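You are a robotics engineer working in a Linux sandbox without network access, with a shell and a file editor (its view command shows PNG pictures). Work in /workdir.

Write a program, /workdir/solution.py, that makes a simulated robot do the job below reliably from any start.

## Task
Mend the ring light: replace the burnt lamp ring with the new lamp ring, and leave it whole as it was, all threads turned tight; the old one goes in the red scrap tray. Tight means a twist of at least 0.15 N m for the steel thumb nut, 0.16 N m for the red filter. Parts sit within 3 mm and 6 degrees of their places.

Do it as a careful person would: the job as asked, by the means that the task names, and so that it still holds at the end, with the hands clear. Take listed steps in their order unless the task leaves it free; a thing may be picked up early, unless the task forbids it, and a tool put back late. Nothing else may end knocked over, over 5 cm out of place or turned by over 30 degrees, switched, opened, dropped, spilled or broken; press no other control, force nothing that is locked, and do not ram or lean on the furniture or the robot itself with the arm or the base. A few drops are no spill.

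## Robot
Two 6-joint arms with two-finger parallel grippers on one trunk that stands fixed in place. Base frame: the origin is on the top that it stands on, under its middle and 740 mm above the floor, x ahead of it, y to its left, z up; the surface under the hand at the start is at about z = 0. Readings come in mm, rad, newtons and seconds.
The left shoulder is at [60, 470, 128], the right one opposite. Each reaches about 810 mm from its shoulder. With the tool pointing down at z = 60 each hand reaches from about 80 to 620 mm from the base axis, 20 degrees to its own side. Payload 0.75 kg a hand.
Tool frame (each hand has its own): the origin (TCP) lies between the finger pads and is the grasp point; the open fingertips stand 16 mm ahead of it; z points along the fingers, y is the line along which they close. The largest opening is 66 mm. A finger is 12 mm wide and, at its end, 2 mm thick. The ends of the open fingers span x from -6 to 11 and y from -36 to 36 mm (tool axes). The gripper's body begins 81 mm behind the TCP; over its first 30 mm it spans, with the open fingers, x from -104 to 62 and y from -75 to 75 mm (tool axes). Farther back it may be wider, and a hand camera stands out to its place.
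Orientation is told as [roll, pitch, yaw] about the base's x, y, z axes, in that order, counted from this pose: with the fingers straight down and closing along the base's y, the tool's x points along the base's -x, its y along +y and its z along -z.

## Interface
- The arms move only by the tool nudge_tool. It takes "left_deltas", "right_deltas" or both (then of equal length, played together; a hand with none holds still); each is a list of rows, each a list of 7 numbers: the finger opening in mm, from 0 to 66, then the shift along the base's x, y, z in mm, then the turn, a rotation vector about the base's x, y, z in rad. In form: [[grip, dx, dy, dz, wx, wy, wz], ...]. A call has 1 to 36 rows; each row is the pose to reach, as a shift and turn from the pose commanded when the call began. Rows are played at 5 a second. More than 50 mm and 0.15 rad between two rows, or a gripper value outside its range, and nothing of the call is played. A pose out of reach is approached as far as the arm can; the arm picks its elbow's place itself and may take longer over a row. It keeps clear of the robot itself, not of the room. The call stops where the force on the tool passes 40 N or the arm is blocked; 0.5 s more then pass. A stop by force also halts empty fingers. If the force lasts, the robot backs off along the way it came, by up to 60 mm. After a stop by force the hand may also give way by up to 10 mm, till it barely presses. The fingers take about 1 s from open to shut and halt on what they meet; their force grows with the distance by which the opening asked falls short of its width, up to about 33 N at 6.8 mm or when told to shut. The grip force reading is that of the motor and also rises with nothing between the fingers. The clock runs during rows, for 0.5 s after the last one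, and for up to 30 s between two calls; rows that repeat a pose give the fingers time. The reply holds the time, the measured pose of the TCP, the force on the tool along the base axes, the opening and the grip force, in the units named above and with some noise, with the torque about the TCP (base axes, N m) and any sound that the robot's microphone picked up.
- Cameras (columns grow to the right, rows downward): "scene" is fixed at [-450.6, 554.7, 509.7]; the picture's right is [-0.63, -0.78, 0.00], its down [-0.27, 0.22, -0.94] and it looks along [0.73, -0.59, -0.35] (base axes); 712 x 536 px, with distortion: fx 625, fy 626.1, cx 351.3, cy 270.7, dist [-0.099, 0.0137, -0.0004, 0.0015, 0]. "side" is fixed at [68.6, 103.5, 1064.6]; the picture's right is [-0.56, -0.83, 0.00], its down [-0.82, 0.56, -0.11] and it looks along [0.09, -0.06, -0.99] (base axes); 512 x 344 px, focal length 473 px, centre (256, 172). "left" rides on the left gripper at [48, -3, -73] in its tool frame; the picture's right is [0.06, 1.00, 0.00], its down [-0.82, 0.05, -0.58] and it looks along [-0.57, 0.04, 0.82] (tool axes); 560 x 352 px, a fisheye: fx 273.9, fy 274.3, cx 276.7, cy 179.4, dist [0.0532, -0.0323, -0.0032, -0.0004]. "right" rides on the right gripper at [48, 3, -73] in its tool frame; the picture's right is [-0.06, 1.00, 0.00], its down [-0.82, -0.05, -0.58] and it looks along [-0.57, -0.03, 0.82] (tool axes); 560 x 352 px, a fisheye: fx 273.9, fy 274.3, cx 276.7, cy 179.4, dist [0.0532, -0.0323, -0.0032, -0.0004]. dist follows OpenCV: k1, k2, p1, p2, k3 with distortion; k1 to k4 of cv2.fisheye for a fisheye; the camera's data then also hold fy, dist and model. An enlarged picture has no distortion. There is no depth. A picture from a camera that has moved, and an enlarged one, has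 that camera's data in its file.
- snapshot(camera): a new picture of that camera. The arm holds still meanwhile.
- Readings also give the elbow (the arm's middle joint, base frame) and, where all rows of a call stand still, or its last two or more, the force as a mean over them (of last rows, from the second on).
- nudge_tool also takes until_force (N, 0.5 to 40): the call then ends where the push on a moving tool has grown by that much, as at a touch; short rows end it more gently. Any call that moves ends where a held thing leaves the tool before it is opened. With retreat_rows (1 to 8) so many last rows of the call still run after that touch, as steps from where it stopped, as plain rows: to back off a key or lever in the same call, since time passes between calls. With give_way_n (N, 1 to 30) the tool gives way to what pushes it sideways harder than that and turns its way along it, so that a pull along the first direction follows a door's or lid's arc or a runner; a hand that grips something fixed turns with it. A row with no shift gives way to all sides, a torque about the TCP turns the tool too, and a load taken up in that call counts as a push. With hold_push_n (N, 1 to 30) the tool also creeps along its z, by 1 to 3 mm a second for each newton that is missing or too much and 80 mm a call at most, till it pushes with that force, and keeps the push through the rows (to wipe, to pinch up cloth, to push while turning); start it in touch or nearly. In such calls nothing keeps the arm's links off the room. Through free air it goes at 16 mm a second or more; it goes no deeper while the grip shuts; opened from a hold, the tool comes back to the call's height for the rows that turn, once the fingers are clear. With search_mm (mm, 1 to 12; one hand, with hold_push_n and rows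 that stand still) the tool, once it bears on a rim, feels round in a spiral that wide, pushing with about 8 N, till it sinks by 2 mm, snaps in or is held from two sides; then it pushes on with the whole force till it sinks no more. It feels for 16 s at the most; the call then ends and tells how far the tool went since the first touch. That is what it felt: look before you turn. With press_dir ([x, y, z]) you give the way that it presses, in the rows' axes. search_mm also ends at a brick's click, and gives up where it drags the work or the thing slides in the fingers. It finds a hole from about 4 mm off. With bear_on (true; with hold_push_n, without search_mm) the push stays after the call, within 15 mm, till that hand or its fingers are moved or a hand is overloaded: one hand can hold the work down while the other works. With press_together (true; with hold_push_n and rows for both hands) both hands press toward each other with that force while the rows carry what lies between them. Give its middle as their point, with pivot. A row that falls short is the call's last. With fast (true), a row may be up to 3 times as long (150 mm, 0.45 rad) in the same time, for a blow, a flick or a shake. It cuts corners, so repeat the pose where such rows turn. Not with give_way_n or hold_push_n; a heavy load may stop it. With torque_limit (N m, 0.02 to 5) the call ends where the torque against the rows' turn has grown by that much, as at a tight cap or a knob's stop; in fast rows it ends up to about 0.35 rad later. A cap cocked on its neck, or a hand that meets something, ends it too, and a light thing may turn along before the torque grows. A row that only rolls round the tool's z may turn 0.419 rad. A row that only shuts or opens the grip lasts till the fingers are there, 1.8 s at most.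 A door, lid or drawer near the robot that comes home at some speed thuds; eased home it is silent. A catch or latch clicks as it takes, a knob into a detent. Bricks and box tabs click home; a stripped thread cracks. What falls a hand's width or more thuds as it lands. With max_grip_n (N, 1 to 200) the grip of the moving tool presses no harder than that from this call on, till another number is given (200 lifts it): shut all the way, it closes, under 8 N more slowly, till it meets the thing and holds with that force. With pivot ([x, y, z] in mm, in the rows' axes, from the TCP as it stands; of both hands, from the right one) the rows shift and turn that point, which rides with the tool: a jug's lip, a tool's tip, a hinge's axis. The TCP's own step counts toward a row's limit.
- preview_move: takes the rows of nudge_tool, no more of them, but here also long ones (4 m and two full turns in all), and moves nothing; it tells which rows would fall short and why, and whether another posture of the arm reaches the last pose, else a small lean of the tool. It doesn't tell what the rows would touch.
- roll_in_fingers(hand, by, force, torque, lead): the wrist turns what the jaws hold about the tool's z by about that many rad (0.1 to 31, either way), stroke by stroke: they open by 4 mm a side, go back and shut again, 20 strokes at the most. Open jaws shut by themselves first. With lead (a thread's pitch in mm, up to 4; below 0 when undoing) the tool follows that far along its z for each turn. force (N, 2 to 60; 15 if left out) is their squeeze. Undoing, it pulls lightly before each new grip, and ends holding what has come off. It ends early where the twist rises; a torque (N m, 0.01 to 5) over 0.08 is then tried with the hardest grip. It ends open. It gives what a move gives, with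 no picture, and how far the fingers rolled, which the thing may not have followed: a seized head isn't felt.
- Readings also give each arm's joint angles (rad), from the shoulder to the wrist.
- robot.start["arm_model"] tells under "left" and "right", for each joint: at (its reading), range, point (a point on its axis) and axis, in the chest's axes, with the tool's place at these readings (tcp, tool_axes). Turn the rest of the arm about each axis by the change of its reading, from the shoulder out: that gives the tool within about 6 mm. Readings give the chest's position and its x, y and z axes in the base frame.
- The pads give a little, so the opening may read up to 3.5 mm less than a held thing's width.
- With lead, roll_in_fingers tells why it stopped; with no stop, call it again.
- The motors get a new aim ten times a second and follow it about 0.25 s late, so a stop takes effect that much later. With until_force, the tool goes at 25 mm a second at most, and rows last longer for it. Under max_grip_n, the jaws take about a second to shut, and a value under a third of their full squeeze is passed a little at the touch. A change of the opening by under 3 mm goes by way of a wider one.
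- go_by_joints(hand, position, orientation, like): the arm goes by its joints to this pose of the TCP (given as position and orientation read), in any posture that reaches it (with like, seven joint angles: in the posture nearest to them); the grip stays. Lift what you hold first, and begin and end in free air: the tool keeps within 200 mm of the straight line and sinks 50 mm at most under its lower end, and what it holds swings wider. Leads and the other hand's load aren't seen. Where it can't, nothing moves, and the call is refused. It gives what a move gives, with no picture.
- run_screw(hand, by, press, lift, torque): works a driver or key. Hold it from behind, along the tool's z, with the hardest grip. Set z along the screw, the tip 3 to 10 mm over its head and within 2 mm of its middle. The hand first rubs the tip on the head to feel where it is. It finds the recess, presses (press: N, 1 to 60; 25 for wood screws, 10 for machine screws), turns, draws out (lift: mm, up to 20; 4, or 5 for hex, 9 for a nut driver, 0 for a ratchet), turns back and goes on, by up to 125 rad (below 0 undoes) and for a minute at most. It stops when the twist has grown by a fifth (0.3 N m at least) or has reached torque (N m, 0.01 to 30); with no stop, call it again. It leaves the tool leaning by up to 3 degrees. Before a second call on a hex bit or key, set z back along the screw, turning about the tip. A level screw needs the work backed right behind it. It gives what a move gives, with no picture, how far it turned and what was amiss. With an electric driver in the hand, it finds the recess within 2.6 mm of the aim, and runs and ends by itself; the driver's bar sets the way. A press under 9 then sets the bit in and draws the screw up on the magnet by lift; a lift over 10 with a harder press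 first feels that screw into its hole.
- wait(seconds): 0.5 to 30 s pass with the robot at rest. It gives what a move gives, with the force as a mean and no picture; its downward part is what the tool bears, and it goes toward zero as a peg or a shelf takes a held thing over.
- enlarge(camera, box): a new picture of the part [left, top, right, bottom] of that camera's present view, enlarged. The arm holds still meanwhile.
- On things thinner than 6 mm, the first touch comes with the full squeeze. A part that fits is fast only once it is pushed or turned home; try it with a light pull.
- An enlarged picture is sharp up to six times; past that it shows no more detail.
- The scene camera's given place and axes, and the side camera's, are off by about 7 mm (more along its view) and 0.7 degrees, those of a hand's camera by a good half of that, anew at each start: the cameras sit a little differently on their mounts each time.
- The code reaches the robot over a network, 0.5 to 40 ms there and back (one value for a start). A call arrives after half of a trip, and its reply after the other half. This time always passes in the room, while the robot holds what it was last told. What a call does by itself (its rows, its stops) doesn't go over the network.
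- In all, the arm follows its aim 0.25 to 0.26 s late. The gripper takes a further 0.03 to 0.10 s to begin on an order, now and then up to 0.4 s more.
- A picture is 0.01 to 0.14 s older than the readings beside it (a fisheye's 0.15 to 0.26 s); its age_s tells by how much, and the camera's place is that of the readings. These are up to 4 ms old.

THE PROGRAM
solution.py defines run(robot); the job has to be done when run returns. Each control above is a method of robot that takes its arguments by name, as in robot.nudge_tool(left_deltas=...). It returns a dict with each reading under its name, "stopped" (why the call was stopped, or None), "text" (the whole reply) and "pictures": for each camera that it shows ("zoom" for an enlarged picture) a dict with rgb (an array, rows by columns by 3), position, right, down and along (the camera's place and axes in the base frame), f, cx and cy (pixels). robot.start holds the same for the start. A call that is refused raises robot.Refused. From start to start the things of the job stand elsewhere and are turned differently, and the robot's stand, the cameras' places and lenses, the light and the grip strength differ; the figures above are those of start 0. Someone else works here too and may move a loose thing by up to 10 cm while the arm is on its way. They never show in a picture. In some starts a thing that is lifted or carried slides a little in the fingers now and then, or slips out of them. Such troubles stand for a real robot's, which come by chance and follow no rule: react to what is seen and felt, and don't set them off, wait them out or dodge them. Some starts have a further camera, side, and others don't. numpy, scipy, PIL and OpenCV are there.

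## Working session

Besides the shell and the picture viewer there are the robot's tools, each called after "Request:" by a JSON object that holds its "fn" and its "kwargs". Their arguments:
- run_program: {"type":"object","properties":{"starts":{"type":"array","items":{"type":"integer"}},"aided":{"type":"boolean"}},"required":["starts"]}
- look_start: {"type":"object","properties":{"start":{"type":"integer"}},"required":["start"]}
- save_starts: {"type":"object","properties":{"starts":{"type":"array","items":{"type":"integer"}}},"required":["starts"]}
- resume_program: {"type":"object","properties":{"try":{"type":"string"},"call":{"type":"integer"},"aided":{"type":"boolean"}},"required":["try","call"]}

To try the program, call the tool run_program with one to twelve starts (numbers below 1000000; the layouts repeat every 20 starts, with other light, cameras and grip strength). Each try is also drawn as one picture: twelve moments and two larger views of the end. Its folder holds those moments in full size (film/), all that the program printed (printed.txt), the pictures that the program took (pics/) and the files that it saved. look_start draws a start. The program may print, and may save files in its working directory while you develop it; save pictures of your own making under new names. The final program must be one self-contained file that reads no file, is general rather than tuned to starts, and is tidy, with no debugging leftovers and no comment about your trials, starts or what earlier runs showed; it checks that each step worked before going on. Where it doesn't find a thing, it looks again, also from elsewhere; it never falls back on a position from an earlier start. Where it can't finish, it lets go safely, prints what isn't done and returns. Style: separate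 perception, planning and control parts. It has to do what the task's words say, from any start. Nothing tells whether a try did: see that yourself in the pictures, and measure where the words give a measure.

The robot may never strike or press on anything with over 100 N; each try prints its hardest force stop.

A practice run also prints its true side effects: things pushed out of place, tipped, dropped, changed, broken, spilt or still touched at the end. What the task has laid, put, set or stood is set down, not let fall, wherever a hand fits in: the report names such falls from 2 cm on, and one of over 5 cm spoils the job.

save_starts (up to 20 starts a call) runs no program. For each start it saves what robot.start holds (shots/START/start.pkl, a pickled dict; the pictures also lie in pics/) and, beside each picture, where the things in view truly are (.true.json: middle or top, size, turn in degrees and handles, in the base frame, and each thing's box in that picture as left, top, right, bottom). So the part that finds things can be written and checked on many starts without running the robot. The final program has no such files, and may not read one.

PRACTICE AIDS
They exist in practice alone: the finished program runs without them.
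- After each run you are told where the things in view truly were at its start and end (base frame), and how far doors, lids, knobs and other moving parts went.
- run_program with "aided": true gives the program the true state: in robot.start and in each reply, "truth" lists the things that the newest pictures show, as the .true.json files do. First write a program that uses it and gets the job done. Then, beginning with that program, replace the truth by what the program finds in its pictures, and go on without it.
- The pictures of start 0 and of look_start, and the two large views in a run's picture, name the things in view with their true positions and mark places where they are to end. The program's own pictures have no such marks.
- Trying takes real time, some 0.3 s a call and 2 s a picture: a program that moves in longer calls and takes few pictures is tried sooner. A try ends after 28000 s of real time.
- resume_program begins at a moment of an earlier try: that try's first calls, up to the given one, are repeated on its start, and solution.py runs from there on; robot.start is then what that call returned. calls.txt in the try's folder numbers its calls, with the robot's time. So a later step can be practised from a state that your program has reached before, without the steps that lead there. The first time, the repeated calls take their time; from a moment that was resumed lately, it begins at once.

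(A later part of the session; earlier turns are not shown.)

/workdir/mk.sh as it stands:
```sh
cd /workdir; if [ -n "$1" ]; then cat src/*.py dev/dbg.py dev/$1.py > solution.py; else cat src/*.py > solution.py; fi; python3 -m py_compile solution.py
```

```bash
cd /workdir && cat src/c_vision.py src/d_find.py
```

```text
# ======================================================================================
# Perception
# ======================================================================================

class View:
    """A picture with its camera's data."""

    def __init__(self, picture):
        self.rgb = np.ascontiguousarray(picture["rgb"])
        self.focal = np.array([picture["f"], picture.get("fy", picture["f"])])
        self.centre = np.array([picture["cx"], picture["cy"]])
        self.model, self.dist = picture.get("model"), picture.get("dist")
        axes = orthonormal([picture["right"], picture["down"], picture["along"]])
        self.camera = pose(axes, picture["position"])
        self.tone = cv2.GaussianBlur(16 * np.sqrt(self.rgb.astype(np.float32) + 8), (0, 0), 0.8)
        self.smooth = cv2.GaussianBlur(self.rgb.astype(np.float32), (0, 0), 1.2)
        self.blockers, self.table = [], None

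    def project(self, Q):
        """The pixels of points given in the camera's frame."""
        if self.model == "fisheye":
            r = np.maximum(np.hypot(Q[:, 0], Q[:, 1]), 1e-9)
            a = np.minimum(np.arctan2(r, Q[:, 2]), 1.3)
            bent = a * (1 + sum(k * a ** (2 * i + 2) for i, k in enumerate(self.dist)))
            return Q[:, :2] * (bent / r)[:, None] * self.focal + self.centre
        flat = Q[:, :2] / np.maximum(Q[:, 2:], 1)
        if self.model is not None:
            r2 = np.minimum((flat ** 2).sum(1, keepdims=True), 1.5)
            flat = flat * (1 + self.dist[0] * r2 + self.dist[1] * r2 ** 2)
        return flat * self.focal + self.centre

    def shows(self, Q, border=4):
        """Which of these points (camera frame) fall within the picture."""
        u = self.project(Q)
        size = np.array(self.rgb.shape[1::-1])
        ahead = Q[:, 2] > np.maximum(5, 0.56 * np.linalg.norm(Q, axis=1))
        return ahead & (u > border).all(1) & (u < size - 1 - border).all(1)

    def sees(self, Q):
        """Which of these points (camera frame) are shown, and not hidden by the hand or its load."""
        return unhidden(Q, self.shows(Q), self.blockers)

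    def edge_peaks(self, pixels, normals, reach):
        """Where, and how strongly, the picture changes along a normal through each pixel."""
        offsets = np.arange(-reach - 2.0, reach + 2.5)
        tangents = np.c_[-normals[:, 1], normals[:, 0]]
        profile = 0
        for beside in (-2, 0, 2):
            at = (pixels + beside * tangents)[:, None] + offsets[:, None] * normals[:, None]
            profile = profile + cv2.remap(self.tone, at.astype(np.float32), None, cv2.INTER_LINEAR,
                                          borderMode=cv2.BORDER_REPLICATE) / 3
        slope = np.linalg.norm(profile[:, 2:] - profile[:, :-2], axis=2) / 2
        before, here, after = slope[:, :-2], slope[:, 1:-1], slope[:, 2:]
        peak = (here > before) & (here >= after)
        fraction = 0.5 * (before - after) / np.minimum(before - 2 * here + after, -1e-6)
        return offsets[2:-2] + np.where(peak, fraction, 0), np.where(peak, here, 0)


def hidden(points, eye, planes):
    """Which points a convex solid hides from an eye."""
    a = points @ planes[:, :3].T + planes[:, 3]
    b = planes[:, :3] @ eye + planes[:, 3]
    with np.errstate(divide="ignore", invalid="ignore"):
        crossing = a / (a - b)
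    enter = np.where(a > b, crossing, -np.inf).max(1)
    leave = np.where(a < b, crossing, np.inf).min(1)
    return (np.maximum(enter, 0.004) < np.minimum(leave, 1)) & ~((a > 0) & (b > 0)).any(1)


def unhidden(Q, seen, blockers):
    """Which of the seen points (camera frame) no blocker hides."""
    seen = seen.copy()
    for planes in blockers:
        rest = np.flatnonzero(seen)
        seen[rest[hidden(Q[rest], np.zeros(3), planes)]] = False
    return seen


def screens(solids, T):
    """The solids of a thing at T (camera frame), as planes that may hide other things."""
    return [solid.planes @ inv(T) for solid in solids]


def visible_edges(view, solids, T, blockers, step):
    """Edge points of a thing at T (camera frame) that the view shows, with directions and weights."""
    eye = inv(T)[:3, 3]
    found = [(i, *solid.edges(eye, step)) for i, solid in enumerate(solids) if solid.weight]
    owner = np.concatenate([np.full(len(points), i) for i, points, _ in found])
    P, D = (np.concatenate([entry[k] for entry in found]) for k in (1, 2))
    Q = apply(T, P)
    seen = view.shows(Q)
    for i, solid in enumerate(solids):
        others = np.flatnonzero(seen & (owner != i))
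        seen[others[hidden(P[others], eye, solid.planes)]] = False
    seen = unhidden(Q, seen, blockers)
    return P[seen], D[seen], np.array([solid.weight for solid in solids])[owner[seen]]


@dataclass
class Fit:
    """A thing's pose in a camera's frame, the share of its edges found, and the pose's weight."""

    T: np.ndarray
    score: float = 0.0
    information: np.ndarray = None

    def whitener(self, floor):
        covariance = np.linalg.inv(self.information) + np.diag(floor ** 2)
        return np.linalg.cholesky(np.linalg.inv(covariance)).T


FINE = (3, 2, 1.3, 1)
NEAR = (10, 7, 5) + FINE
FAR = (25, 16) + NEAR


def fit_edges(view, solids, expected, sigma, blockers=(), scales=NEAR, pivot=(0, 0, 0),
              start=None, step=2.0):
    """Draws a model onto the picture's edges, from coarse to fine scales (in pixels)."""
    T = expected if start is None else start
    pivot, prior = np.array(pivot, float), np.diag(1 / sigma ** 2)
    for scale in scales:
        P, D, weights = visible_edges(view, solids, T, blockers, step)
        if len(P) < 12:
            return Fit(T)
        Q = apply(T, P)
        pixels = view.project(Q)
        along = view.project(Q + 0.2 * D @ T[:3, :3].T) - pixels
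        length = np.maximum(np.linalg.norm(along, axis=1), 1e-9)
        normals = np.c_[along[:, 1], -along[:, 0]] / length[:, None]
        weights = weights * np.minimum(1, length / 0.2 * Q[:, 2] / view.focal[0])
        offsets, slope = view.edge_peaks(pixels, normals, int(2.5 * scale + 1))
        rank = slope / np.maximum(slope.max(1, keepdims=True), 1e-6)
        strength = slope ** 2 / (slope ** 2 + 25) * np.sqrt(np.minimum(1, rank + 0.05))
        for _ in range(4):
            Q = apply(T, P)
            misses = offsets - ((view.project(Q) - pixels) * normals).sum(1, keepdims=True)
            likely = strength * np.exp(-0.5 * (misses / scale) ** 2)
            total = likely.sum(1)
            residual = (likely * misses).sum(1) / np.maximum(total, 1e-9)
            w = weights * total / (total + 0.15) / (4 * scale ** 2)
            n = normals * view.focal
            pull = np.c_[n, -(n * Q[:, :2]).sum(1) / Q[:, 2]] / Q[:, 2:] @ T[:3, :3]
            J = np.c_[np.cross(P - pivot, pull), pull]
            H = (J.T * w) @ J + prior
            x = np.linalg.solve(H, J.T @ (w * residual) - prior @ gap(expected, T, pivot))
            T = T @ twist(x, pivot)
    return Fit(T, float(likely.max(1) @ weights / weights.sum()), H)


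def search_edges(view, solids, expected, sigma, blockers=(), pivot=(0, 0, 0), tries=8, step=2.0):
    """The best of several fits, begun from poses scattered about the expected one."""
    pivot, dice = np.array(pivot, float), np.random.default_rng(0)
    fits = []
    for k in range(tries):
        start = expected @ twist(dice.normal(size=6) * sigma * 0.7 * (k > 1), pivot)
        scales = (FAR if k % 2 else NEAR)[:-2]
        fits.append(fit_edges(view, solids, expected, sigma, blockers, scales, pivot, start, 1.5 * step))
    best = max(fits, key=lambda fit: fit.score - 0.004 * np.sum((gap(expected, fit.T, pivot) / sigma) ** 2))
    return fit_edges(view, solids, expected, sigma, blockers, FINE[1:], pivot, best.T, step)


class Calibration:
    """Learns from pictures where a hand truly is for given joint readings.

    Its unknowns are the joints' zero errors, the camera's seat on the hand and a shift of the
    whole arm. What they leave unexplained in the last picture is kept as a local correction.
    """

    PRIOR = np.r_[np.full(6, 0.04), spread(0.4, 4), 20, 20, 5]
    PIVOT = np.array([0.0, 0.0, 100.0])

    def __init__(self, arm, mount):
        self.arm, self.nominal_mount = arm, mount
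        self.x = np.zeros(15)
        self.fingers, self.sightings, self.local = None, [], np.eye(4)

    @property
    def mount(self):
        return self.nominal_mount @ twist(self.x[6:12])

    def modelled(self, q, x=None):
        x = self.x if x is None else x
        return shift(*x[12:]) @ self.arm.forward(q + x[:6])

    def tool(self, q):
        return self.local @ self.modelled(q)

    def joints(self, T, near):
        goal = shift(*-self.x[12:]) @ inv(self.local) @ T
        return self.arm.inverse(goal, near + self.x[:6]) - self.x[:6]

    def add_fingers(self, fit):
        self.fingers = fit.T, fit.whitener(spread(0.6, 0.1))
        self.solve()

    def add_sighting(self, q, fit, place):
        """Takes in that a thing whose place is known was seen at joint angles q."""
        if len(self.sightings) < 14 and all(abs(q - old[0]).max() > 0.1 for old in self.sightings):
            self.sightings.append((q, fit.T, fit.whitener(spread(0.2, 0.8)), place))
            self.solve()
        self.local = place @ inv(fit.T) @ inv(self.modelled(q) @ self.mount)

    def solve(self):
        def residuals(x):
            mount = self.nominal_mount @ twist(x[6:12])
            rows = [x / self.PRIOR]
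            if self.fingers:
                rows.append(self.fingers[1] @ gap(self.fingers[0], inv(mount)))
            for q, seen, whitener, place in self.sightings:
                rows.append(whitener @ gap(seen, inv(self.modelled(q, x) @ mount) @ place, self.PIVOT))
            return np.concatenate(rows)

        self.x = least_squares(residuals, self.x, x_scale=self.PRIOR, loss="soft_l1", f_scale=2.5,
                               max_nfev=12).x


# Hue (degrees), saturation, and brightness against the table's, once the colour cast is taken out.
TABLE_COLOUR = np.array([170.0, 155.0, 128.0])
COLOURS = {"red": ((-25, 14), (0.3, 1), (0.25, 9)),
           "brown": ((5, 34), (0.33, 0.85), (0.08, 0.75)),
           "gold": ((32, 60), (0.52, 1), (0.5, 9)),
           "green": ((85, 175), (0.25, 1), (0.15, 9)),
           "blue": ((195, 255), (0.22, 1), (0.2, 9)),
           "white": ((-180, 360), (0, 0.15), (0.75, 9)),
           "black": ((-180, 360), (0, 0.4), (0, 0.85)),
           "steel": ((-180, 360), (0, 0.33), (0, 9))}


def table_colour(view):
    """The table's colour in a picture that shows little else below the camera."""
    height, width = view.rgb.shape[:2]
    return np.median(view.rgb[:height // 3, width // 5:-width // 5].reshape(-1, 3), axis=0)


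def colours_at(view, Q):
    """The colours of points (camera frame), as shares of the table's colour."""
    columns, rows = np.round(view.project(Q)).astype(int).T
    return view.smooth[rows, columns] / view.table


def colour_share(view, Q, colour):
    """The share of those points (camera frame) in view that have this colour."""
    Q = Q[view.sees(Q)]
    if len(Q) < 8:
        return 0.0
    rgb = np.float32(colours_at(view, Q) * TABLE_COLOUR / TABLE_COLOUR[0])
    hsv = cv2.cvtColor(rgb[None], cv2.COLOR_RGB2HSV)[0]
    hsv[:, 0] -= 360 * (hsv[:, 0] > 300)
    low, high = np.array(COLOURS[colour]).T
    return float(((hsv >= low) & (hsv <= high)).all(1).mean())


def looks_bare(view, Q):
    """Which of these points (camera frame) have the colour of the table, lit or in shadow."""
    shade = np.log(colours_at(view, Q) + 0.01)
    level = shade.mean(1)
    return (abs(shade - level[:, None]).max(1) < 0.055) & (level > -0.75) & (level < 0.4)


def face_points(thing):
    """Points spread over a thing's top face."""
    if thing.kind == "tray":
        return lifted(circle((0, 0), 25, 40)[0], TRAY_FLOOR)
    radii = np.interp([0.25, 0.5, 0.75], [0, 1], [thing.bore, thing.width / 2])
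    return lifted(np.concatenate([circle((0, 0), radius, 30)[0] for radius in radii]), thing.height)


class Overhead:
    """The edges in a view, redrawn from straight above and true to scale at one height."""

    def __init__(self, view, height):
        eye = view.camera[:3, 3]
        self.cell = max(0.7, (eye[2] - height) / view.focal[0])
        count = int(0.7 * (eye[2] - height) / self.cell)
        self.corner = eye[:2] - 2 * count * self.cell
        coarse = self.corner + (np.indices((count, count)).reshape(2, -1).T * 4 + 1.5) * self.cell
        Q = apply(inv(view.camera), lifted(coarse, height))
        size = (4 * count, 4 * count)
        pixels = cv2.resize(np.float32(view.project(Q)).reshape(count, count, 2), size)
        seen = cv2.resize(np.float32(view.sees(Q)).reshape(count, count), size) > 0.99
        picture = cv2.remap(view.tone, pixels, None, cv2.INTER_LINEAR, borderMode=cv2.BORDER_REPLICATE)
        gx, gy = (cv2.Sobel(picture, -1, *order, scale=1 / 8) for order in ((0, 1), (1, 0)))
        doubled = np.dstack([(gx * gx - gy * gy).sum(2), 2 * (gx * gy).sum(2)])
        energy = (gx * gx + gy * gy).sum(2)
        self.edges = cv2.GaussianBlur(doubled * (seen / (energy + 12))[..., None], (0, 0), 0.8)

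    def match(self, points, directions):
        """For each cell, how well an outline that is centred there agrees with the edges."""
        cells = np.round(points / self.cell).astype(int)
        half = abs(cells).max()
        angle = 2 * np.arctan2(directions[:, 0], -directions[:, 1])
        score = 0
        for channel, wave in enumerate((np.cos(angle), np.sin(angle))):
            kernel = np.zeros((2 * half + 1, 2 * half + 1), np.float32)
            np.add.at(kernel, tuple((cells + half).T), wave / len(wave))
            score = score + cv2.filter2D(self.edges[..., channel], -1, kernel, borderType=cv2.BORDER_CONSTANT)
        return score


def propose(view, thing, level, count=8):
    """Poses at which the outline of a thing that stands at this level might lie."""
    overhead = Overhead(view, level + thing.height)
    found = [solid.edges(UP * 1e5, 2 * overhead.cell) for solid in thing.solids()]
    points, directions = (np.concatenate(column) for column in zip(*found))
    on_top = points[:, 2] > thing.height - 0.01
    yaws = [0.0] if thing.round else np.arange(0, math.pi, math.pi / 36)
    scores = np.array([overhead.match(*(a[on_top] @ turn(UP * yaw).T[:, :2] for a in (points, directions)))
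                       for yaw in yaws])
    best = scores.max(0)
    peaks = np.argwhere((best > 0.15) & (best == ndimage.maximum_filter(best, int(12 / overhead.cell))))
    peaks = sorted(map(tuple, peaks), key=lambda peak: -best[peak])[:count]
    return [standing((*(overhead.corner + np.array(peak) * overhead.cell), level),
                     yaws[scores[:, peak[0], peak[1]].argmax()]) for peak in peaks]


def find_loose(view, thing, level=0.0, wanted=lambda p: True):
    """The pose of a thing that lies flat at this level and at a wanted place, or None."""
    best, best_score = None, 0.0
    for guess in propose(view, thing, level):
        expected = inv(view.camera) @ guess
        if not wanted(guess[:3, 3]) or colour_share(view, apply(expected, face_points(thing)), thing.colour) < 0.3:
            continue
        sigma = np.r_[0.012, 0.012, 0.01 if thing.round else 0.1, 4, 4, 1.5]
        fit = fit_edges(view, thing.solids(), expected, sigma, view.blockers, NEAR[2:],
                        (0, 0, thing.height), step=1.2)
        if fit.score > max(best_score, 0.42):
            found = view.camera @ fit.T
            best, best_score = standing((*found[:2, 3], level), yaw_of(found)), fit.score
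    return best


def find_held(view, part, expected):
    """The fit of a part between the fingers (camera frame), or None. A slight tilt counts as none."""
    def fit_with(tilt, start, scales):
        sigma = np.r_[np.radians([tilt, 0.7, 0.5 if part.round else 1.5]), 1.5, 3, 3]
        return fit_edges(view, part.solids(), expected, sigma, view.fingers, scales, (0, 0, part.hold + 2), start, 1.0)

    free = fit_with(8, None, FAR)
    level = fit_with(0.7, None, NEAR)
    fit = free if free.score > level.score + 0.05 else level
    return fit if fit.score > 0.4 else None


def find_light(view, parts):
    """The fit of the whole light under the red filter, or None if the view doesn't show it."""
    cap, solids = parts[-1], light_solids(parts)
    top = np.add(cap.seat, UP * cap.height)
    for guess in propose(view, cap, cap.seat[2], count=20):
        if colour_share(view, apply(inv(view.camera) @ guess, face_points(cap)), cap.colour) < 0.4:
            continue
        guesses = [inv(view.camera) @ guess @ standing(np.negative(cap.seat), yaw)
                   for yaw in np.arange(-0.5, 0.5, 1 / 8) * math.pi]
        fits = [fit_edges(view, solids, T, spread(5, 12), view.blockers, NEAR[:-2], top, step=4) for T in guesses]
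        fit = search_edges(view, solids, max(fits, key=lambda f: f.score).T, spread(3, 5), view.blockers, top)
        if fit.score > 0.5 and tilt_of(view.camera @ fit.T) < 0.2:
            return fit
    return None
```

```bash
cd /workdir && cat src/dd_plan.py dev/dbg.py dev/full.py; cat dev/lib.py; sh mk.sh full
```

```text
# ======================================================================================
# Planning
# ======================================================================================

TRAVEL = 170.0      # at this height of the TCP, a held part clears the light
HOVER = 62.0        # from this height of the TCP, a thing on the table is looked at


class Table:
    """What is known of the table top: where it is bare, and how high things stand on it."""

    CELL = 3.0
    CORNER = np.array([-180.0, -630.0])
    SHAPE = (300, 420)
    SLOPE = 1.5     # what is not known is taken to rise this steeply from where the bare table ends

    def __init__(self):
        self.bare = np.zeros(self.SHAPE, bool)
        self.points = lifted(self.CORNER + np.indices(self.SHAPE).reshape(2, -1).T * self.CELL, 0)

    def update(self, view, light):
        """Takes in a view. Only a steep look, past the light, can show that a place is taken."""
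        eye, bare = view.camera[:3, 3], self.bare.reshape(-1)
        slant = np.linalg.norm(self.points - eye * [1, 1, 0], axis=1) / eye[2]
        cells = np.flatnonzero(slant < 1.4)
        Q = apply(inv(view.camera), self.points[cells])
        seen = view.sees(Q)
        cells, Q = cells[seen], Q[seen]
        free = looks_bare(view, Q)
        steep = unhidden(Q, slant[cells] < 0.6, screens([block(35, 65, 0, 140)], inv(view.camera) @ light))
        bare[cells[free | steep]] = free[free | steep]

    def lies_open(self, p, width):
        """Whether bare table has been seen round a place, as it is not round a printed picture."""
        cells = np.round((circle(p[:2], 0.7 * width + 22, 40)[0] - self.CORNER) / self.CELL).astype(int)
        inside = ((cells >= 0) & (cells < self.SHAPE)).all(1)
        return self.bare[tuple(cells[inside].T)].sum() >= 12

    def covered(self, solid, T, margin):
        """The cells under a solid that stands at T."""
        near = np.flatnonzero(abs(self.points - T[:3, 3]).max(1) < 110)
        walls = solid.planes[:-2]
        inside = (apply(inv(T), self.points[near])[:, :2] @ walls[:, :2].T + walls[:, 3] < margin).all(1)
        return np.unravel_index(near[inside], self.SHAPE)

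    def heights(self, standing_solids, hollows, absent):
        """The height of each cell. Both arguments list (solid, pose); a hollow is cut down to its top."""
        known = np.zeros(self.SHAPE)
        for thing in absent:
            self.bare[self.covered(thing.solids()[0], thing.place, 14)] = True
        for solid, T in standing_solids:
            if isinstance(solid, Prism):
                self.bare[self.covered(solid, T, 14)] = True
                cells = self.covered(solid, T, 1)
                known[cells] = np.maximum(known[cells], T[2, 3] + solid.z1)
        for solid, T in hollows:
            known[self.covered(solid, T, -1)] = solid.z1
        unknown = ndimage.binary_opening(~self.bare, np.ones((3, 3)), border_value=1)
        return np.maximum(known, ndimage.distance_transform_edt(unknown) * self.CELL * self.SLOPE)


class Room:
    """The free space above the table at one moment."""

    def __init__(self, heights):
        self.heights, self.distances = heights, {}

    def distance(self, points, z):
        """How far each point is, sideways, from anything that stands higher than z."""
        z = max(round(z), 1)
        if z not in self.distances:
            self.distances[z] = ndimage.distance_transform_edt(self.heights < z) * Table.CELL - Table.CELL / 2
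        cells = np.round((points[..., :2] - Table.CORNER) / Table.CELL).astype(int)
        cells = np.clip(cells, 0, np.array(Table.SHAPE) - 1)
        return self.distances[z][cells[..., 0], cells[..., 1]]

    def clearance(self, p, yaws, opening):
        """For each yaw, the free space round a gripper that points down with its TCP at p."""
        frames = np.array([pointing_down(p, yaw)[:2, :2].T for yaw in yaws])
        return np.min([self.distance(points @ frames + p[:2], p[2] - TIP + max(low - 2, 1)).min(1)
                       for low, points in gripper_sections(opening)], axis=0)


def plan_grasp(hand, room, thing, place, liked_yaw):
    """The tool's pose on a thing that stands at a place: with room round it, and near a liked yaw."""
    if not hand.reaches(place[:3, 3] + UP * HOVER):
        return None
    if thing.round:
        yaws = liked_yaw + np.radians(np.arange(-180, 180, 10))
    else:
        yaws = yaw_of(place) + np.array([-1, 1]) * math.pi / 2
    p = place[:3, 3] + UP * (TIP + thing.hold)
    clearance = room.clearance(p, yaws, min(WIDEST, thing.width + 14))
    fits = (abs(hand.last_joint(p, yaws)) < 2.8) & (clearance > 2)
    if not fits.any():
        return None
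    merit = np.minimum(clearance, 25) - 2 * abs(wrap(yaws - liked_yaw))
    yaw = yaws[np.where(fits, merit, -np.inf).argmax()]
    return standing(place[:3, 3], yaw + math.pi / 2) @ inv(thing.grasp())


def plan_parking(hands, room, part, light, liked_yaw, avoid=()):
    """A free place on the table near the light, at which all these hands can take hold of a part."""
    points = lifted(np.mgrid[60:480:10, -420:421:10].reshape(2, -1).T, 0)
    free = room.distance(points, 0) - (55 if part.kind == "clamp" else part.width / 2 + 15)
    spare = np.min([hand.spare_reach(points + UP * HOVER) for hand in hands], axis=0)
    inward = np.min([np.linalg.norm((points - hand.shoulder)[:, :2], axis=1) for hand in hands], axis=0)
    away = np.linalg.norm(points - light[:3, 3], axis=1)
    allowed = (free > 6) & (spare > 12) & (inward > 210) & (away > 115)
    for p in avoid:
        allowed &= np.linalg.norm(points - p, axis=1) > 60
    cost = abs(away - 160) + 6 * np.maximum(0, 25 - free) + 3 * np.maximum(0, 70 - spare)
    for i in [i for i in np.argsort(cost) if allowed[i]][:150]:
        place = standing(points[i], liked_yaw + math.pi / 2)
        if all(plan_grasp(hand, room, part, place, liked_yaw) is not None for hand in hands):
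            return place
    raise Trouble(f"there is no free place for the {part.name}")


def plan_route(hand, goal):
    """Poses that lead up to the travel height, across, and down to a goal, all within reach."""
    def rise(T):
        p = T[:3, 3]
        top = np.r_[p[:2], max(p[2], TRAVEL)]
        return [pose(T[:3, :3], np.r_[p[:2], max(p[2], min(TRAVEL, hand.ceiling(p)))]),
                pose(T[:3, :3], hand.drawn_in(top))]

    if np.linalg.norm((goal - hand.tool)[:2, 3]) < 12 and abs(wrap(yaw_of(goal) - yaw_of(hand.tool))) < 0.2:
        return [goal]
    return rise(pointing_down(hand.position, yaw_of(hand.tool))) + rise(goal)[::-1] + [goal]


def survey_poses(hand):
    """Poses from which a hand's camera overlooks its side of the table."""
    side = np.sign(hand.shoulder[1])
    views = ((200, 110, 290, -35), (290, 210, 320, 0), (100, 220, 320, 0), (270, 20, 290, 0), (190, 60, 290, -150))
    return [pointing_down((x, side * y, z), side * math.radians(yaw)) for x, y, z, yaw in views]


def sighting_poses(hand, target, heights):
    """Poses from which a hand's camera sees a target from three sides."""
    towards = target - hand.shoulder
    yaws = math.atan2(towards[1], towards[0]) + np.array([0, -0.8, 0.8])
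    return [pointing_down(hand.drawn_in(np.r_[(target - 45 * heading(yaw))[:2], z], 25), yaw)
            for yaw, z in zip(yaws, heights)]




# ---------------- debugging hooks (development only)
import pickle, traceback, functools, time
np.set_printoptions(precision=1,suppress=True,linewidth=190)
TXT=open('log.txt','w'); LAST={'t':0}; LOG=[]; DEPTH=[0]; CALLS=[0]
def say(*a): print('%4d %4.0f'%(CALLS[0],LAST['t']),' '*DEPTH[0],*a,file=TXT,flush=True)
def truth(name): return [(t.get('centre'),t['yaw'],t.get('tilt')) for t in LAST.get('truth',[]) if t['name']==name]
def tname(p): return 'steel thumb nut' if p.kind=='nut' else {'new lamp ring':'lamp ring'}.get(p.name,p.name)
class Spy:
    def __init__(s,r): s.r=r; s.start=r.start; s.Refused=r.Refused; LAST.update(r.start)
    def __getattr__(s,n):
        def f(**k):
            r=getattr(s.r,n)(**k); CALLS[0]+=1; LAST.update(r)
            if r.get('stopped'): say('STOPPED',r['stopped'][:150])
            for l in r['text'].split('\n'):
                if l and not l.startswith(('t:','left_','right_','chest','stopped')) and n not in('enlarge','snapshot'): say('TEXT',l[:160])
            return r
        return f
def brief(a):
    if isinstance(a,Thing): return a.name
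    if isinstance(a,Hand): return a.side
    if isinstance(a,np.ndarray) and a.shape==(4,4): return '%s/%.0f'%(a[:3,3],np.degrees(yaw_of(a)))
    if isinstance(a,Fit): return 'fit%.2f'%a.score
    if isinstance(a,(list,tuple)): return '['+' '.join(map(brief,a))+']'
    if isinstance(a,View): return 'view'
    if isinstance(a,float): return '%.2f'%a
    return str(a)
def trace(cls,name,after=None,head=True):
    f=getattr(cls,name)
    def g(self,*a,**k):
        if head: say('>',name,*map(brief,a)); DEPTH[0]+=1
        try: r=f(self,*a,**k)
        except Trouble as e:
            if head: DEPTH[0]-=1
            if not getattr(e,'told',0): say('!',name,e); e.told=1
            raise
        if head: DEPTH[0]-=1
        if after: after(self,r,*a,**k)
        return r
    setattr(cls,name,g)
def state(h): return '%s yaw %.0f w %.1f F %s tw %.2f'%(h.position,np.degrees(yaw_of(h.tool)),h.width,h.force,h.twist_felt())
for n in 'survey seek_light calibrate search pick_up fetch park scrap take_hold unscrew take_off thread_onto slide_home screw_on tighten put_on recover verify inspect find_on_light turn_over clear_away'.split():
    if hasattr(Job,n): trace(Job,n)
def _pic(h,v,close=True):
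    v.n=CALLS[0]; LOG.append(dict(n=v.n,side=h.side,f=v.focal,c=v.centre,model=v.model,dist=v.dist,cam=v.camera,M=h.calibration.mount,width=h.width,table=v.table,load=h.load and h.load.name,grip=h.grip,truth=LAST.get('truth'),light=JOB[0].bench.light,mounted=[p.name for p in JOB[0].bench.mounted]))
    LAST['cam']=v.camera; LAST['view']=v
trace(Hand,'picture',_pic,False)
_add=Calibration.add_sighting
def _a(c,q,fit,place):
    g=gap(inv(c.tool(q)@c.mount)@place,fit.T,c.PIVOT); _add(c,q,fit,place); LOG[-1]['T']=fit.T; say('sight %.2f'%fit.score,g*[57,57,57,1,1,1])
Calibration.add_sighting=_a
trace(Job,'check_grip',lambda j,r,h,v:say('grip',gap(h.load.grasp(),h.grip,(0,0,h.load.hold))*[57,57,57,1,1,1],'w',h.width,'at',(h.tool@h.grip)[:3,3],truth(tname(h.load)) or ''),False)
trace(Job,'find',lambda j,r,v,t:say('find',t.name,brief(r),truth(tname(t)) or ''),False)
trace(Job,'travel',lambda j,r,h,g,*a:say('travel',h.side,brief(g),h.miss(g)[0]),False)
trace(Job,'lower_to',lambda j,r,h,g:say('lower_to',brief(g),r),False)
trace(Hand,'settle',lambda h,r,g,w=.6,**k:w<1.3 and (not r or w<1) and say('settle',w,r,h.miss(g)[0]),False)
trace(Hand,'roll',lambda h,r,a,o,**k:o==0 and say('roll %.2f'%a,state(h),[t for n in('steel thumb nut','red filter') for t in truth(n) if t[0][2]>100] or ''),False)
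trace(Hand,'move',lambda h,r,*g,**k:k.get('learn',1) or say('push',h.miss(g[-1])[0],state(h)),False)
JOB=[None]; _init=Job.__init__
def _i(s,r): JOB[0]=s; _init(s,r)
Job.__init__=_i
_run=run
def debug(main,robot):
    t=time.process_time()
    try: main(Spy(robot))
    except Exception: say(traceback.format_exc()); raise
    finally:
        say('cpu',time.process_time()-t); pickle.dump(LOG,open('log.pkl','wb'))
        try:
            H=JOB[0].bench.room().heights; cv2.imwrite('map.png',cv2.resize(np.uint8(np.clip((H>0)*60+H*1.3,0,255))[::-1,::-1],None,fx=2,fy=2))
        except Exception as e: say(e)
def run(robot): debug(_run,robot)
import pickle,sys,os
os.chdir('/workdir')
for f in sorted(os.listdir('src')):
    if f.endswith('.py'): exec(open('src/'+f).read())
np.set_printoptions(precision=2,suppress=True,linewidth=170)
def mkview(l):
    v=View(dict(rgb=l['rgb'],f=l['f'][0],fy=l['f'][1],cx=l['c'][0],cy=l['c'][1],right=[1,0,0],down=[0,1,0],along=[0,0,1],position=[0,0,0],model=l.get('model'),dist=l.get('dist')))
    v.fingers=[p@l['M'] for p in finger_hulls(l['width'])]; return v
def draw(view,solids,T,blockers=(),im=None,col=(0,255,0),k=1):
    if im is None: im=cv2.resize(view.rgb[...,::-1],None,fx=k,fy=k)
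    P=visible_edges(view,solids,T,blockers,1.5)[0]
    for u in view.project(apply(T,P)): cv2.circle(im,tuple(np.round((u+.5)*k-.5).astype(int)),0 if k==1 else 1,col,-1)
    return im
def grid(ims,cols,path='v/a.png',k=1):
    h=max(i.shape[0] for i in ims); w=max(i.shape[1] for i in ims); R=-(-len(ims)//cols); o=np.zeros((R*h,cols*w,3),np.uint8)
    for n,i in enumerate(ims): o[n//cols*h:n//cols*h+i.shape[0],n%cols*w:n%cols*w+i.shape[1]]=i
    cv2.imwrite(path,cv2.resize(o,None,fx=k,fy=k,interpolation=cv2.INTER_AREA))
```

Request:
{"fn": "run_program", "kwargs": {"starts": [0,1,2,3], "aided": true}}

```text
start 0: the program crashed; ended at 106 s after 37 calls; force stops 0; side effects: none; picture: runs/011_start0/film.png
truly, at the start (base frame, mm): lamp ring middle [128.0, 112.0, 7.0], turned 10.0 degrees; reflector ring middle [260.0, 80.0, 82.0], turned -90.0 degrees; diffuser ring middle [260.0, 80.0, 93.0], turned -90.0 degrees; polariser ring middle [260.0, 80.0, 103.0], turned -90.0 degrees; lamp clamp middle [260.0, 80.0, 113.0], turned -90.0 degrees; steel thumb nut middle [260.0, 123.0, 125.0], turned -90.0 degrees; steel thumb nut middle [260.0, 37.0, 125.0], turned -90.0 degrees; red filter middle [260.0, 80.0, 124.0], turned -90.0 degrees; burnt lamp ring middle [260.0, 80.0, 69.0], turned -90.0 degrees; red scrap tray top [230.0, -220.0, 4.0], turned -90.0 degrees; ring light leaflet middle [505.0, 198.0, 133.0], turned -80.0 degrees; scrap tray middle [230.0, -220.0, 14.0], turned -90.0 degrees
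truly, at the end (base frame, mm): lamp ring middle [128.0, 112.0, 7.0], turned 10.0 degrees; reflector ring middle [260.0, 80.0, 82.0], turned -90.0 degrees; diffuser ring middle [260.0, 80.0, 93.0], turned -90.0 degrees; polariser ring middle [260.0, 80.0, 103.0], turned -90.0 degrees; lamp clamp middle [260.0, 80.0, 113.0], turned -90.0 degrees; steel thumb nut middle [260.0, 123.0, 125.0], turned -90.0 degrees; steel thumb nut middle [260.0, 37.0, 125.0], turned -90.0 degrees; red filter middle [260.0, 80.0, 124.0], turned -90.0 degrees; burnt lamp ring middle [260.0, 80.0, 69.0], turned -90.0 degrees; red scrap tray top [230.0, -220.0, 4.0], turned -90.0 degrees; scrap tray middle [230.0, -220.0, 14.0], turned -90.0 degrees; ring light leaflet middle [505.0, 198.0, 133.0], turned -80.0 degrees; pen pot middle [600.0, -420.0, 49.0], turned -90.0 degrees; notebook middle [550.0, 540.0, 7.0], turned -82.0 degrees
Traceback (most recent call last):
  File "solution.py", line 1572, in run
    def run(robot): debug(_run,robot)
                    ~~~~~^^^^^^^^^^^^
  File "solution.py", line 1565, in debug
    try: main(Spy(robot))
         ~~~~^^^^^^^^^^^^
  File "solution.py", line 1499, in run
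    Job(robot).mend()
    ~~~~~~~~~~~~~~~^^
  File "solution.py", line 1488, in mend
    hand = self.take_off(part)
  File "solution.py", line 1532, in g
    try: r=f(self,*a,**k)
           ~^^^^^^^^^^^^^
  File "solution.py", line 1406, in take_off
    self.unscrew(hand, part)
    ~~~~~~~~~~~~^^^^^^^^^^^^
  File "solution.py", line 1532, in g
    try: r=f(self,*a,**k)
           ~^^^^^^^^^^^^^
  File "solution.py", line 1387, in unscrew
    goal = self.take_hold(hand, part, first - sweep)
  File "solution.py", line 1532, in g
    try: r=f(self,*a,**k)
           ~^^^^^^^^^^^^^
  File "solution.py", line 1377, in take_hold
    self.travel(hand, shift(0, 0, max(part.height + 12, 160 - goal[2, 3])) @ goal, 2)
    ~~~~~~~~~~~^^^^^^^^^^^^^^^^^^^^^^^^^^^^^^^^^^^^^^^^^^^^^^^^^^^^^^^^^^^^^^^^^^^^^^
  File "solution.py", line 1532, in g
    try: r=f(self,*a,**k)
           ~^^^^^^^^^^^^^
  File "solution.py", line 1147, in travel
    hand.move(*plan_route(hand, goal))
    ~~~~~~~~~^^^^^^^^^^^^^^^^^^^^^^^^^
  File "solution.py", line 1532, in g
    try: r=f(self,*a,**k)
           ~^^^^^^^^^^^^^
  File "solution.py", line 1043, in move
    self.drive(path, **options)
    ~~~~~~~~~~^^^^^^^^^^^^^^^^^
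  File "solution.py", line 1017, in drive
    self.play(steps + [steps[-1], (motors, self.opening)], **options)
    ~~~~~~~~~^^^^^^^^^^^^^^^^^^^^^^^^^^^^^^^^^^^^^^^^^^^^^^^^^^^^^^^^
  File "solution.py", line 1000, in play
    self.read(self.robot.nudge_tool(**{f"{self.side}_deltas": deltas}, **options))
              ~~~~~~~~~~~~~~~~~~~~~^^^^^^^^^^^^^^^^^^^^^^^^^^^^^^^^^^^^^^^^^^^^^^
  File "solution.py", line 1513, in f
    r=getattr(s.r,n)(**k); CALLS[0]+=1; LAST.update(r)
Refused: row 17 steps farther than a row can; nothing moved

start 1: the program crashed; ended at 5 s after 4 calls; force stops 0; side effects: none; picture: runs/011_start1/film.png
truly, at the start (base frame, mm): lamp ring middle [226.0, -146.0, 7.0], turned -85.0 degrees; reflector ring middle [260.0, 30.0, 82.0], turned -90.0 degrees; diffuser ring middle [260.0, 30.0, 93.0], turned -90.0 degrees; polariser ring middle [260.0, 30.0, 103.0], turned -90.0 degrees; lamp clamp middle [260.0, 30.0, 113.0], turned -90.0 degrees; steel thumb nut middle [260.0, 73.0, 125.0], turned -90.0 degrees; steel thumb nut middle [260.0, -13.0, 125.0], turned -90.0 degrees; red filter middle [260.0, 30.0, 124.0], turned -90.0 degrees; burnt lamp ring middle [260.0, 30.0, 69.0], turned -90.0 degrees; red scrap tray top [230.0, -270.0, 4.0], turned -90.0 degrees; ring light leaflet middle [443.0, 60.0, 133.0], turned -97.0 degrees; scrap tray middle [230.0, -270.0, 14.0], turned -90.0 degrees
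truly, at the end (base frame, mm): lamp ring middle [226.0, -146.0, 7.0], turned -85.0 degrees; reflector ring middle [260.0, 30.0, 82.0], turned -90.0 degrees; diffuser ring middle [260.0, 30.0, 93.0], turned -90.0 degrees; polariser ring middle [260.0, 30.0, 103.0], turned -90.0 degrees; lamp clamp middle [260.0, 30.0, 113.0], turned -90.0 degrees; steel thumb nut middle [260.0, 73.0, 125.0], turned -90.0 degrees; steel thumb nut middle [260.0, -13.0, 125.0], turned -90.0 degrees; red filter middle [260.0, 30.0, 124.0], turned -90.0 degrees; burnt lamp ring middle [260.0, 30.0, 69.0], turned -90.0 degrees; red scrap tray top [230.0, -270.0, 4.0], turned -90.0 degrees; ring light leaflet middle [443.0, 60.0, 133.0], turned -97.0 degrees; scrap tray middle [230.0, -270.0, 14.0], turned -90.0 degrees; pen pot middle [600.0, -470.0, 49.0], turned -90.0 degrees
Traceback (most recent call last):
  File "solution.py", line 1572, in run
    def run(robot): debug(_run,robot)
                    ~~~~~^^^^^^^^^^^^
  File "solution.py", line 1565, in debug
    try: main(Spy(robot))
         ~~~~^^^^^^^^^^^^
  File "solution.py", line 1499, in run
    Job(robot).mend()
    ~~~~~~~~~~~~~~~^^
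  File "solution.py", line 1486, in mend
    self.survey()
    ~~~~~~~~~~~^^
  File "solution.py", line 1532, in g
    try: r=f(self,*a,**k)
           ~^^^^^^^^^^^^^
  File "solution.py", line 1155, in survey
    self.seek_light()
    ~~~~~~~~~~~~~~~^^
  File "solution.py", line 1532, in g
    try: r=f(self,*a,**k)
           ~^^^^^^^^^^^^^
  File "solution.py", line 1168, in seek_light
    self.travel(hand, T, 15)
    ~~~~~~~~~~~^^^^^^^^^^^^^
  File "solution.py", line 1532, in g
    try: r=f(self,*a,**k)
           ~^^^^^^^^^^^^^
  File "solution.py", line 1147, in travel
    hand.move(*plan_route(hand, goal))
    ~~~~~~~~~^^^^^^^^^^^^^^^^^^^^^^^^^
  File "solution.py", line 1532, in g
    try: r=f(self,*a,**k)
           ~^^^^^^^^^^^^^
  File "solution.py", line 1043, in move
    self.drive(path, **options)
    ~~~~~~~~~~^^^^^^^^^^^^^^^^^
  File "solution.py", line 1017, in drive
    self.play(steps + [steps[-1], (motors, self.opening)], **options)
    ~~~~~~~~~^^^^^^^^^^^^^^^^^^^^^^^^^^^^^^^^^^^^^^^^^^^^^^^^^^^^^^^^
  File "solution.py", line 1000, in play
    self.read(self.robot.nudge_tool(**{f"{self.side}_deltas": deltas}, **options))
              ~~~~~~~~~~~~~~~~~~~~~^^^^^^^^^^^^^^^^^^^^^^^^^^^^^^^^^^^^^^^^^^^^^^
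  File "solution.py", line 1513, in f
    r=getattr(s.r,n)(**k); CALLS[0]+=1; LAST.update(r)
Refused: row 2 steps farther than a row can; nothing moved

start 2: the program crashed; ended at 6 s after 4 calls; force stops 0; side effects: none; picture: runs/011_start2/film.png
truly, at the start (base frame, mm): lamp ring middle [162.0, 93.0, 7.0], turned 175.0 degrees; reflector ring middle [310.0, 30.0, 82.0], turned -90.0 degrees; diffuser ring middle [310.0, 30.0, 93.0], turned -90.0 degrees; polariser ring middle [310.0, 30.0, 103.0], turned -90.0 degrees; lamp clamp middle [310.0, 30.0, 113.0], turned -90.0 degrees; steel thumb nut middle [310.0, 73.0, 125.0], turned -90.0 degrees; steel thumb nut middle [310.0, -13.0, 125.0], turned -90.0 degrees; red filter middle [310.0, 30.0, 124.0], turned -90.0 degrees; burnt lamp ring middle [310.0, 30.0, 69.0], turned -90.0 degrees; red scrap tray top [339.0, -130.0, 4.0], turned 67.0 degrees; scrap tray middle [339.0, -130.0, 14.0], turned 67.0 degrees; ring light leaflet middle [601.0, 69.0, 133.0], turned -95.0 degrees
truly, at the end (base frame, mm): lamp ring middle [162.0, 93.0, 7.0], turned 175.0 degrees; reflector ring middle [310.0, 30.0, 82.0], turned -90.0 degrees; diffuser ring middle [310.0, 30.0, 93.0], turned -90.0 degrees; polariser ring middle [310.0, 30.0, 103.0], turned -90.0 degrees; lamp clamp middle [310.0, 30.0, 113.0], turned -90.0 degrees; steel thumb nut middle [310.0, 73.0, 125.0], turned -90.0 degrees; steel thumb nut middle [310.0, -13.0, 125.0], turned -90.0 degrees; red filter middle [310.0, 30.0, 124.0], turned -90.0 degrees; burnt lamp ring middle [310.0, 30.0, 69.0], turned -90.0 degrees; red scrap tray top [339.0, -130.0, 4.0], turned 67.0 degrees; scrap tray middle [339.0, -130.0,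 14.0], turned 67.0 degrees; ring light leaflet middle [601.0, 69.0, 133.0], turned -95.0 degrees; pen pot middle [650.0, -470.0, 49.0], turned -90.0 degrees
Traceback (most recent call last):
  File "solution.py", line 1572, in run
    def run(robot): debug(_run,robot)
                    ~~~~~^^^^^^^^^^^^
  File "solution.py", line 1565, in debug
    try: main(Spy(robot))
         ~~~~^^^^^^^^^^^^
  File "solution.py", line 1499, in run
    Job(robot).mend()
    ~~~~~~~~~~~~~~~^^
  File "solution.py", line 1486, in mend
    self.survey()
    ~~~~~~~~~~~^^
  File "solution.py", line 1532, in g
    try: r=f(self,*a,**k)
           ~^^^^^^^^^^^^^
  File "solution.py", line 1155, in survey
    self.seek_light()
    ~~~~~~~~~~~~~~~^^
  File "solution.py", line 1532, in g
    try: r=f(self,*a,**k)
           ~^^^^^^^^^^^^^
  File "solution.py", line 1168, in seek_light
    self.travel(hand, T, 15)
    ~~~~~~~~~~~^^^^^^^^^^^^^
  File "solution.py", line 1532, in g
    try: r=f(self,*a,**k)
           ~^^^^^^^^^^^^^
  File "solution.py", line 1147, in travel
    hand.move(*plan_route(hand, goal))
    ~~~~~~~~~^^^^^^^^^^^^^^^^^^^^^^^^^
  File "solution.py", line 1532, in g
    try: r=f(self,*a,**k)
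           ~^^^^^^^^^^^^^
  File "solution.py", line 1043, in move
    self.drive(path, **options)
    ~~~~~~~~~~^^^^^^^^^^^^^^^^^
  File "solution.py", line 1017, in drive
    self.play(steps + [steps[-1], (motors, self.opening)], **options)
    ~~~~~~~~~^^^^^^^^^^^^^^^^^^^^^^^^^^^^^^^^^^^^^^^^^^^^^^^^^^^^^^^^
  File "solution.py", line 1000, in play
    self.read(self.robot.nudge_tool(**{f"{self.side}_deltas": deltas}, **options))
              ~~~~~~~~~~~~~~~~~~~~~^^^^^^^^^^^^^^^^^^^^^^^^^^^^^^^^^^^^^^^^^^^^^^
  File "solution.py", line 1513, in f
    r=getattr(s.r,n)(**k); CALLS[0]+=1; LAST.update(r)
Refused: row 2 steps farther than a row can; nothing moved

start 3: the program crashed; ended at 307 s after 128 calls; force stops 0; side effects: none; picture: runs/011_start3/film.png
truly, at the start (base frame, mm): lamp ring middle [153.0, -113.0, 7.0], turned -78.0 degrees; reflector ring middle [310.0, 30.0, 82.0], turned -90.0 degrees; diffuser ring middle [310.0, 30.0, 93.0], turned -90.0 degrees; polariser ring middle [310.0, 30.0, 103.0], turned -90.0 degrees; lamp clamp middle [310.0, 30.0, 113.0], turned -90.0 degrees; steel thumb nut middle [310.0, 73.0, 125.0], turned -90.0 degrees; steel thumb nut middle [310.0, -13.0, 125.0], turned -90.0 degrees; red filter middle [310.0, 30.0, 124.0], turned -90.0 degrees; burnt lamp ring middle [310.0, 30.0, 69.0], turned -90.0 degrees; red scrap tray top [280.0, -270.0, 4.0], turned -90.0 degrees; scrap tray middle [280.0, -270.0, 14.0], turned -90.0 degrees; ring light leaflet middle [573.0, -61.0, 133.0], turned -93.0 degrees
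truly, at the end (base frame, mm): lamp ring middle [153.0, -113.0, 7.0], turned -78.0 degrees; reflector ring middle [310.0, 30.0, 82.0], turned -90.0 degrees; diffuser ring middle [310.0, 30.0, 93.0], turned -90.0 degrees; polariser ring middle [310.0, 30.0, 103.0], turned -90.0 degrees; lamp clamp middle [310.0, 30.0, 113.0], turned -90.0 degrees; steel thumb nut middle [310.0, 73.0, 125.0], turned -90.0 degrees; steel thumb nut middle [155.0, -7.0, 8.0], turned 47.0 degrees; red filter middle [160.0, 83.0, 7.0], turned 88.0 degrees; burnt lamp ring middle [310.0, 30.0, 69.0], turned -90.0 degrees; red scrap tray top [280.0, -270.0, 4.0], turned -90.0 degrees; scrap tray middle [280.0, -270.0, 14.0], turned -90.0 degrees; notebook middle [600.0, 490.0, 7.0], turned -82.0 degrees
Traceback (most recent call last):
  File "solution.py", line 1572, in run
    def run(robot): debug(_run,robot)
                    ~~~~~^^^^^^^^^^^^
  File "solution.py", line 1565, in debug
    try: main(Spy(robot))
         ~~~~^^^^^^^^^^^^
  File "solution.py", line 1499, in run
    Job(robot).mend()
    ~~~~~~~~~~~~~~~^^
  File "solution.py", line 1488, in mend
    hand = self.take_off(part)
  File "solution.py", line 1532, in g
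    try: r=f(self,*a,**k)
           ~^^^^^^^^^^^^^
  File "solution.py", line 1406, in take_off
    self.unscrew(hand, part)
    ~~~~~~~~~~~~^^^^^^^^^^^^
  File "solution.py", line 1532, in g
    try: r=f(self,*a,**k)
           ~^^^^^^^^^^^^^
  File "solution.py", line 1387, in unscrew
    goal = self.take_hold(hand, part, first - sweep)
  File "solution.py", line 1532, in g
    try: r=f(self,*a,**k)
           ~^^^^^^^^^^^^^
  File "solution.py", line 1377, in take_hold
    self.travel(hand, shift(0, 0, max(part.height + 12, 160 - goal[2, 3])) @ goal, 2)
    ~~~~~~~~~~~^^^^^^^^^^^^^^^^^^^^^^^^^^^^^^^^^^^^^^^^^^^^^^^^^^^^^^^^^^^^^^^^^^^^^^
  File "solution.py", line 1532, in g
    try: r=f(self,*a,**k)
           ~^^^^^^^^^^^^^
  File "solution.py", line 1147, in travel
    hand.move(*plan_route(hand, goal))
    ~~~~~~~~~^^^^^^^^^^^^^^^^^^^^^^^^^
  File "solution.py", line 1532, in g
    try: r=f(self,*a,**k)
           ~^^^^^^^^^^^^^
  File "solution.py", line 1043, in move
    self.drive(path, **options)
    ~~~~~~~~~~^^^^^^^^^^^^^^^^^
  File "solution.py", line 1017, in drive
    self.play(steps + [steps[-1], (motors, self.opening)], **options)
    ~~~~~~~~~^^^^^^^^^^^^^^^^^^^^^^^^^^^^^^^^^^^^^^^^^^^^^^^^^^^^^^^^
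  File "solution.py", line 1000, in play
    self.read(self.robot.nudge_tool(**{f"{self.side}_deltas": deltas}, **options))
              ~~~~~~~~~~~~~~~~~~~~~^^^^^^^^^^^^^^^^^^^^^^^^^^^^^^^^^^^^^^^^^^^^^^
  File "solution.py", line 1513, in f
    r=getattr(s.r,n)(**k); CALLS[0]+=1; LAST.update(r)
Refused: row 19 steps farther than a row can; nothing moved
```

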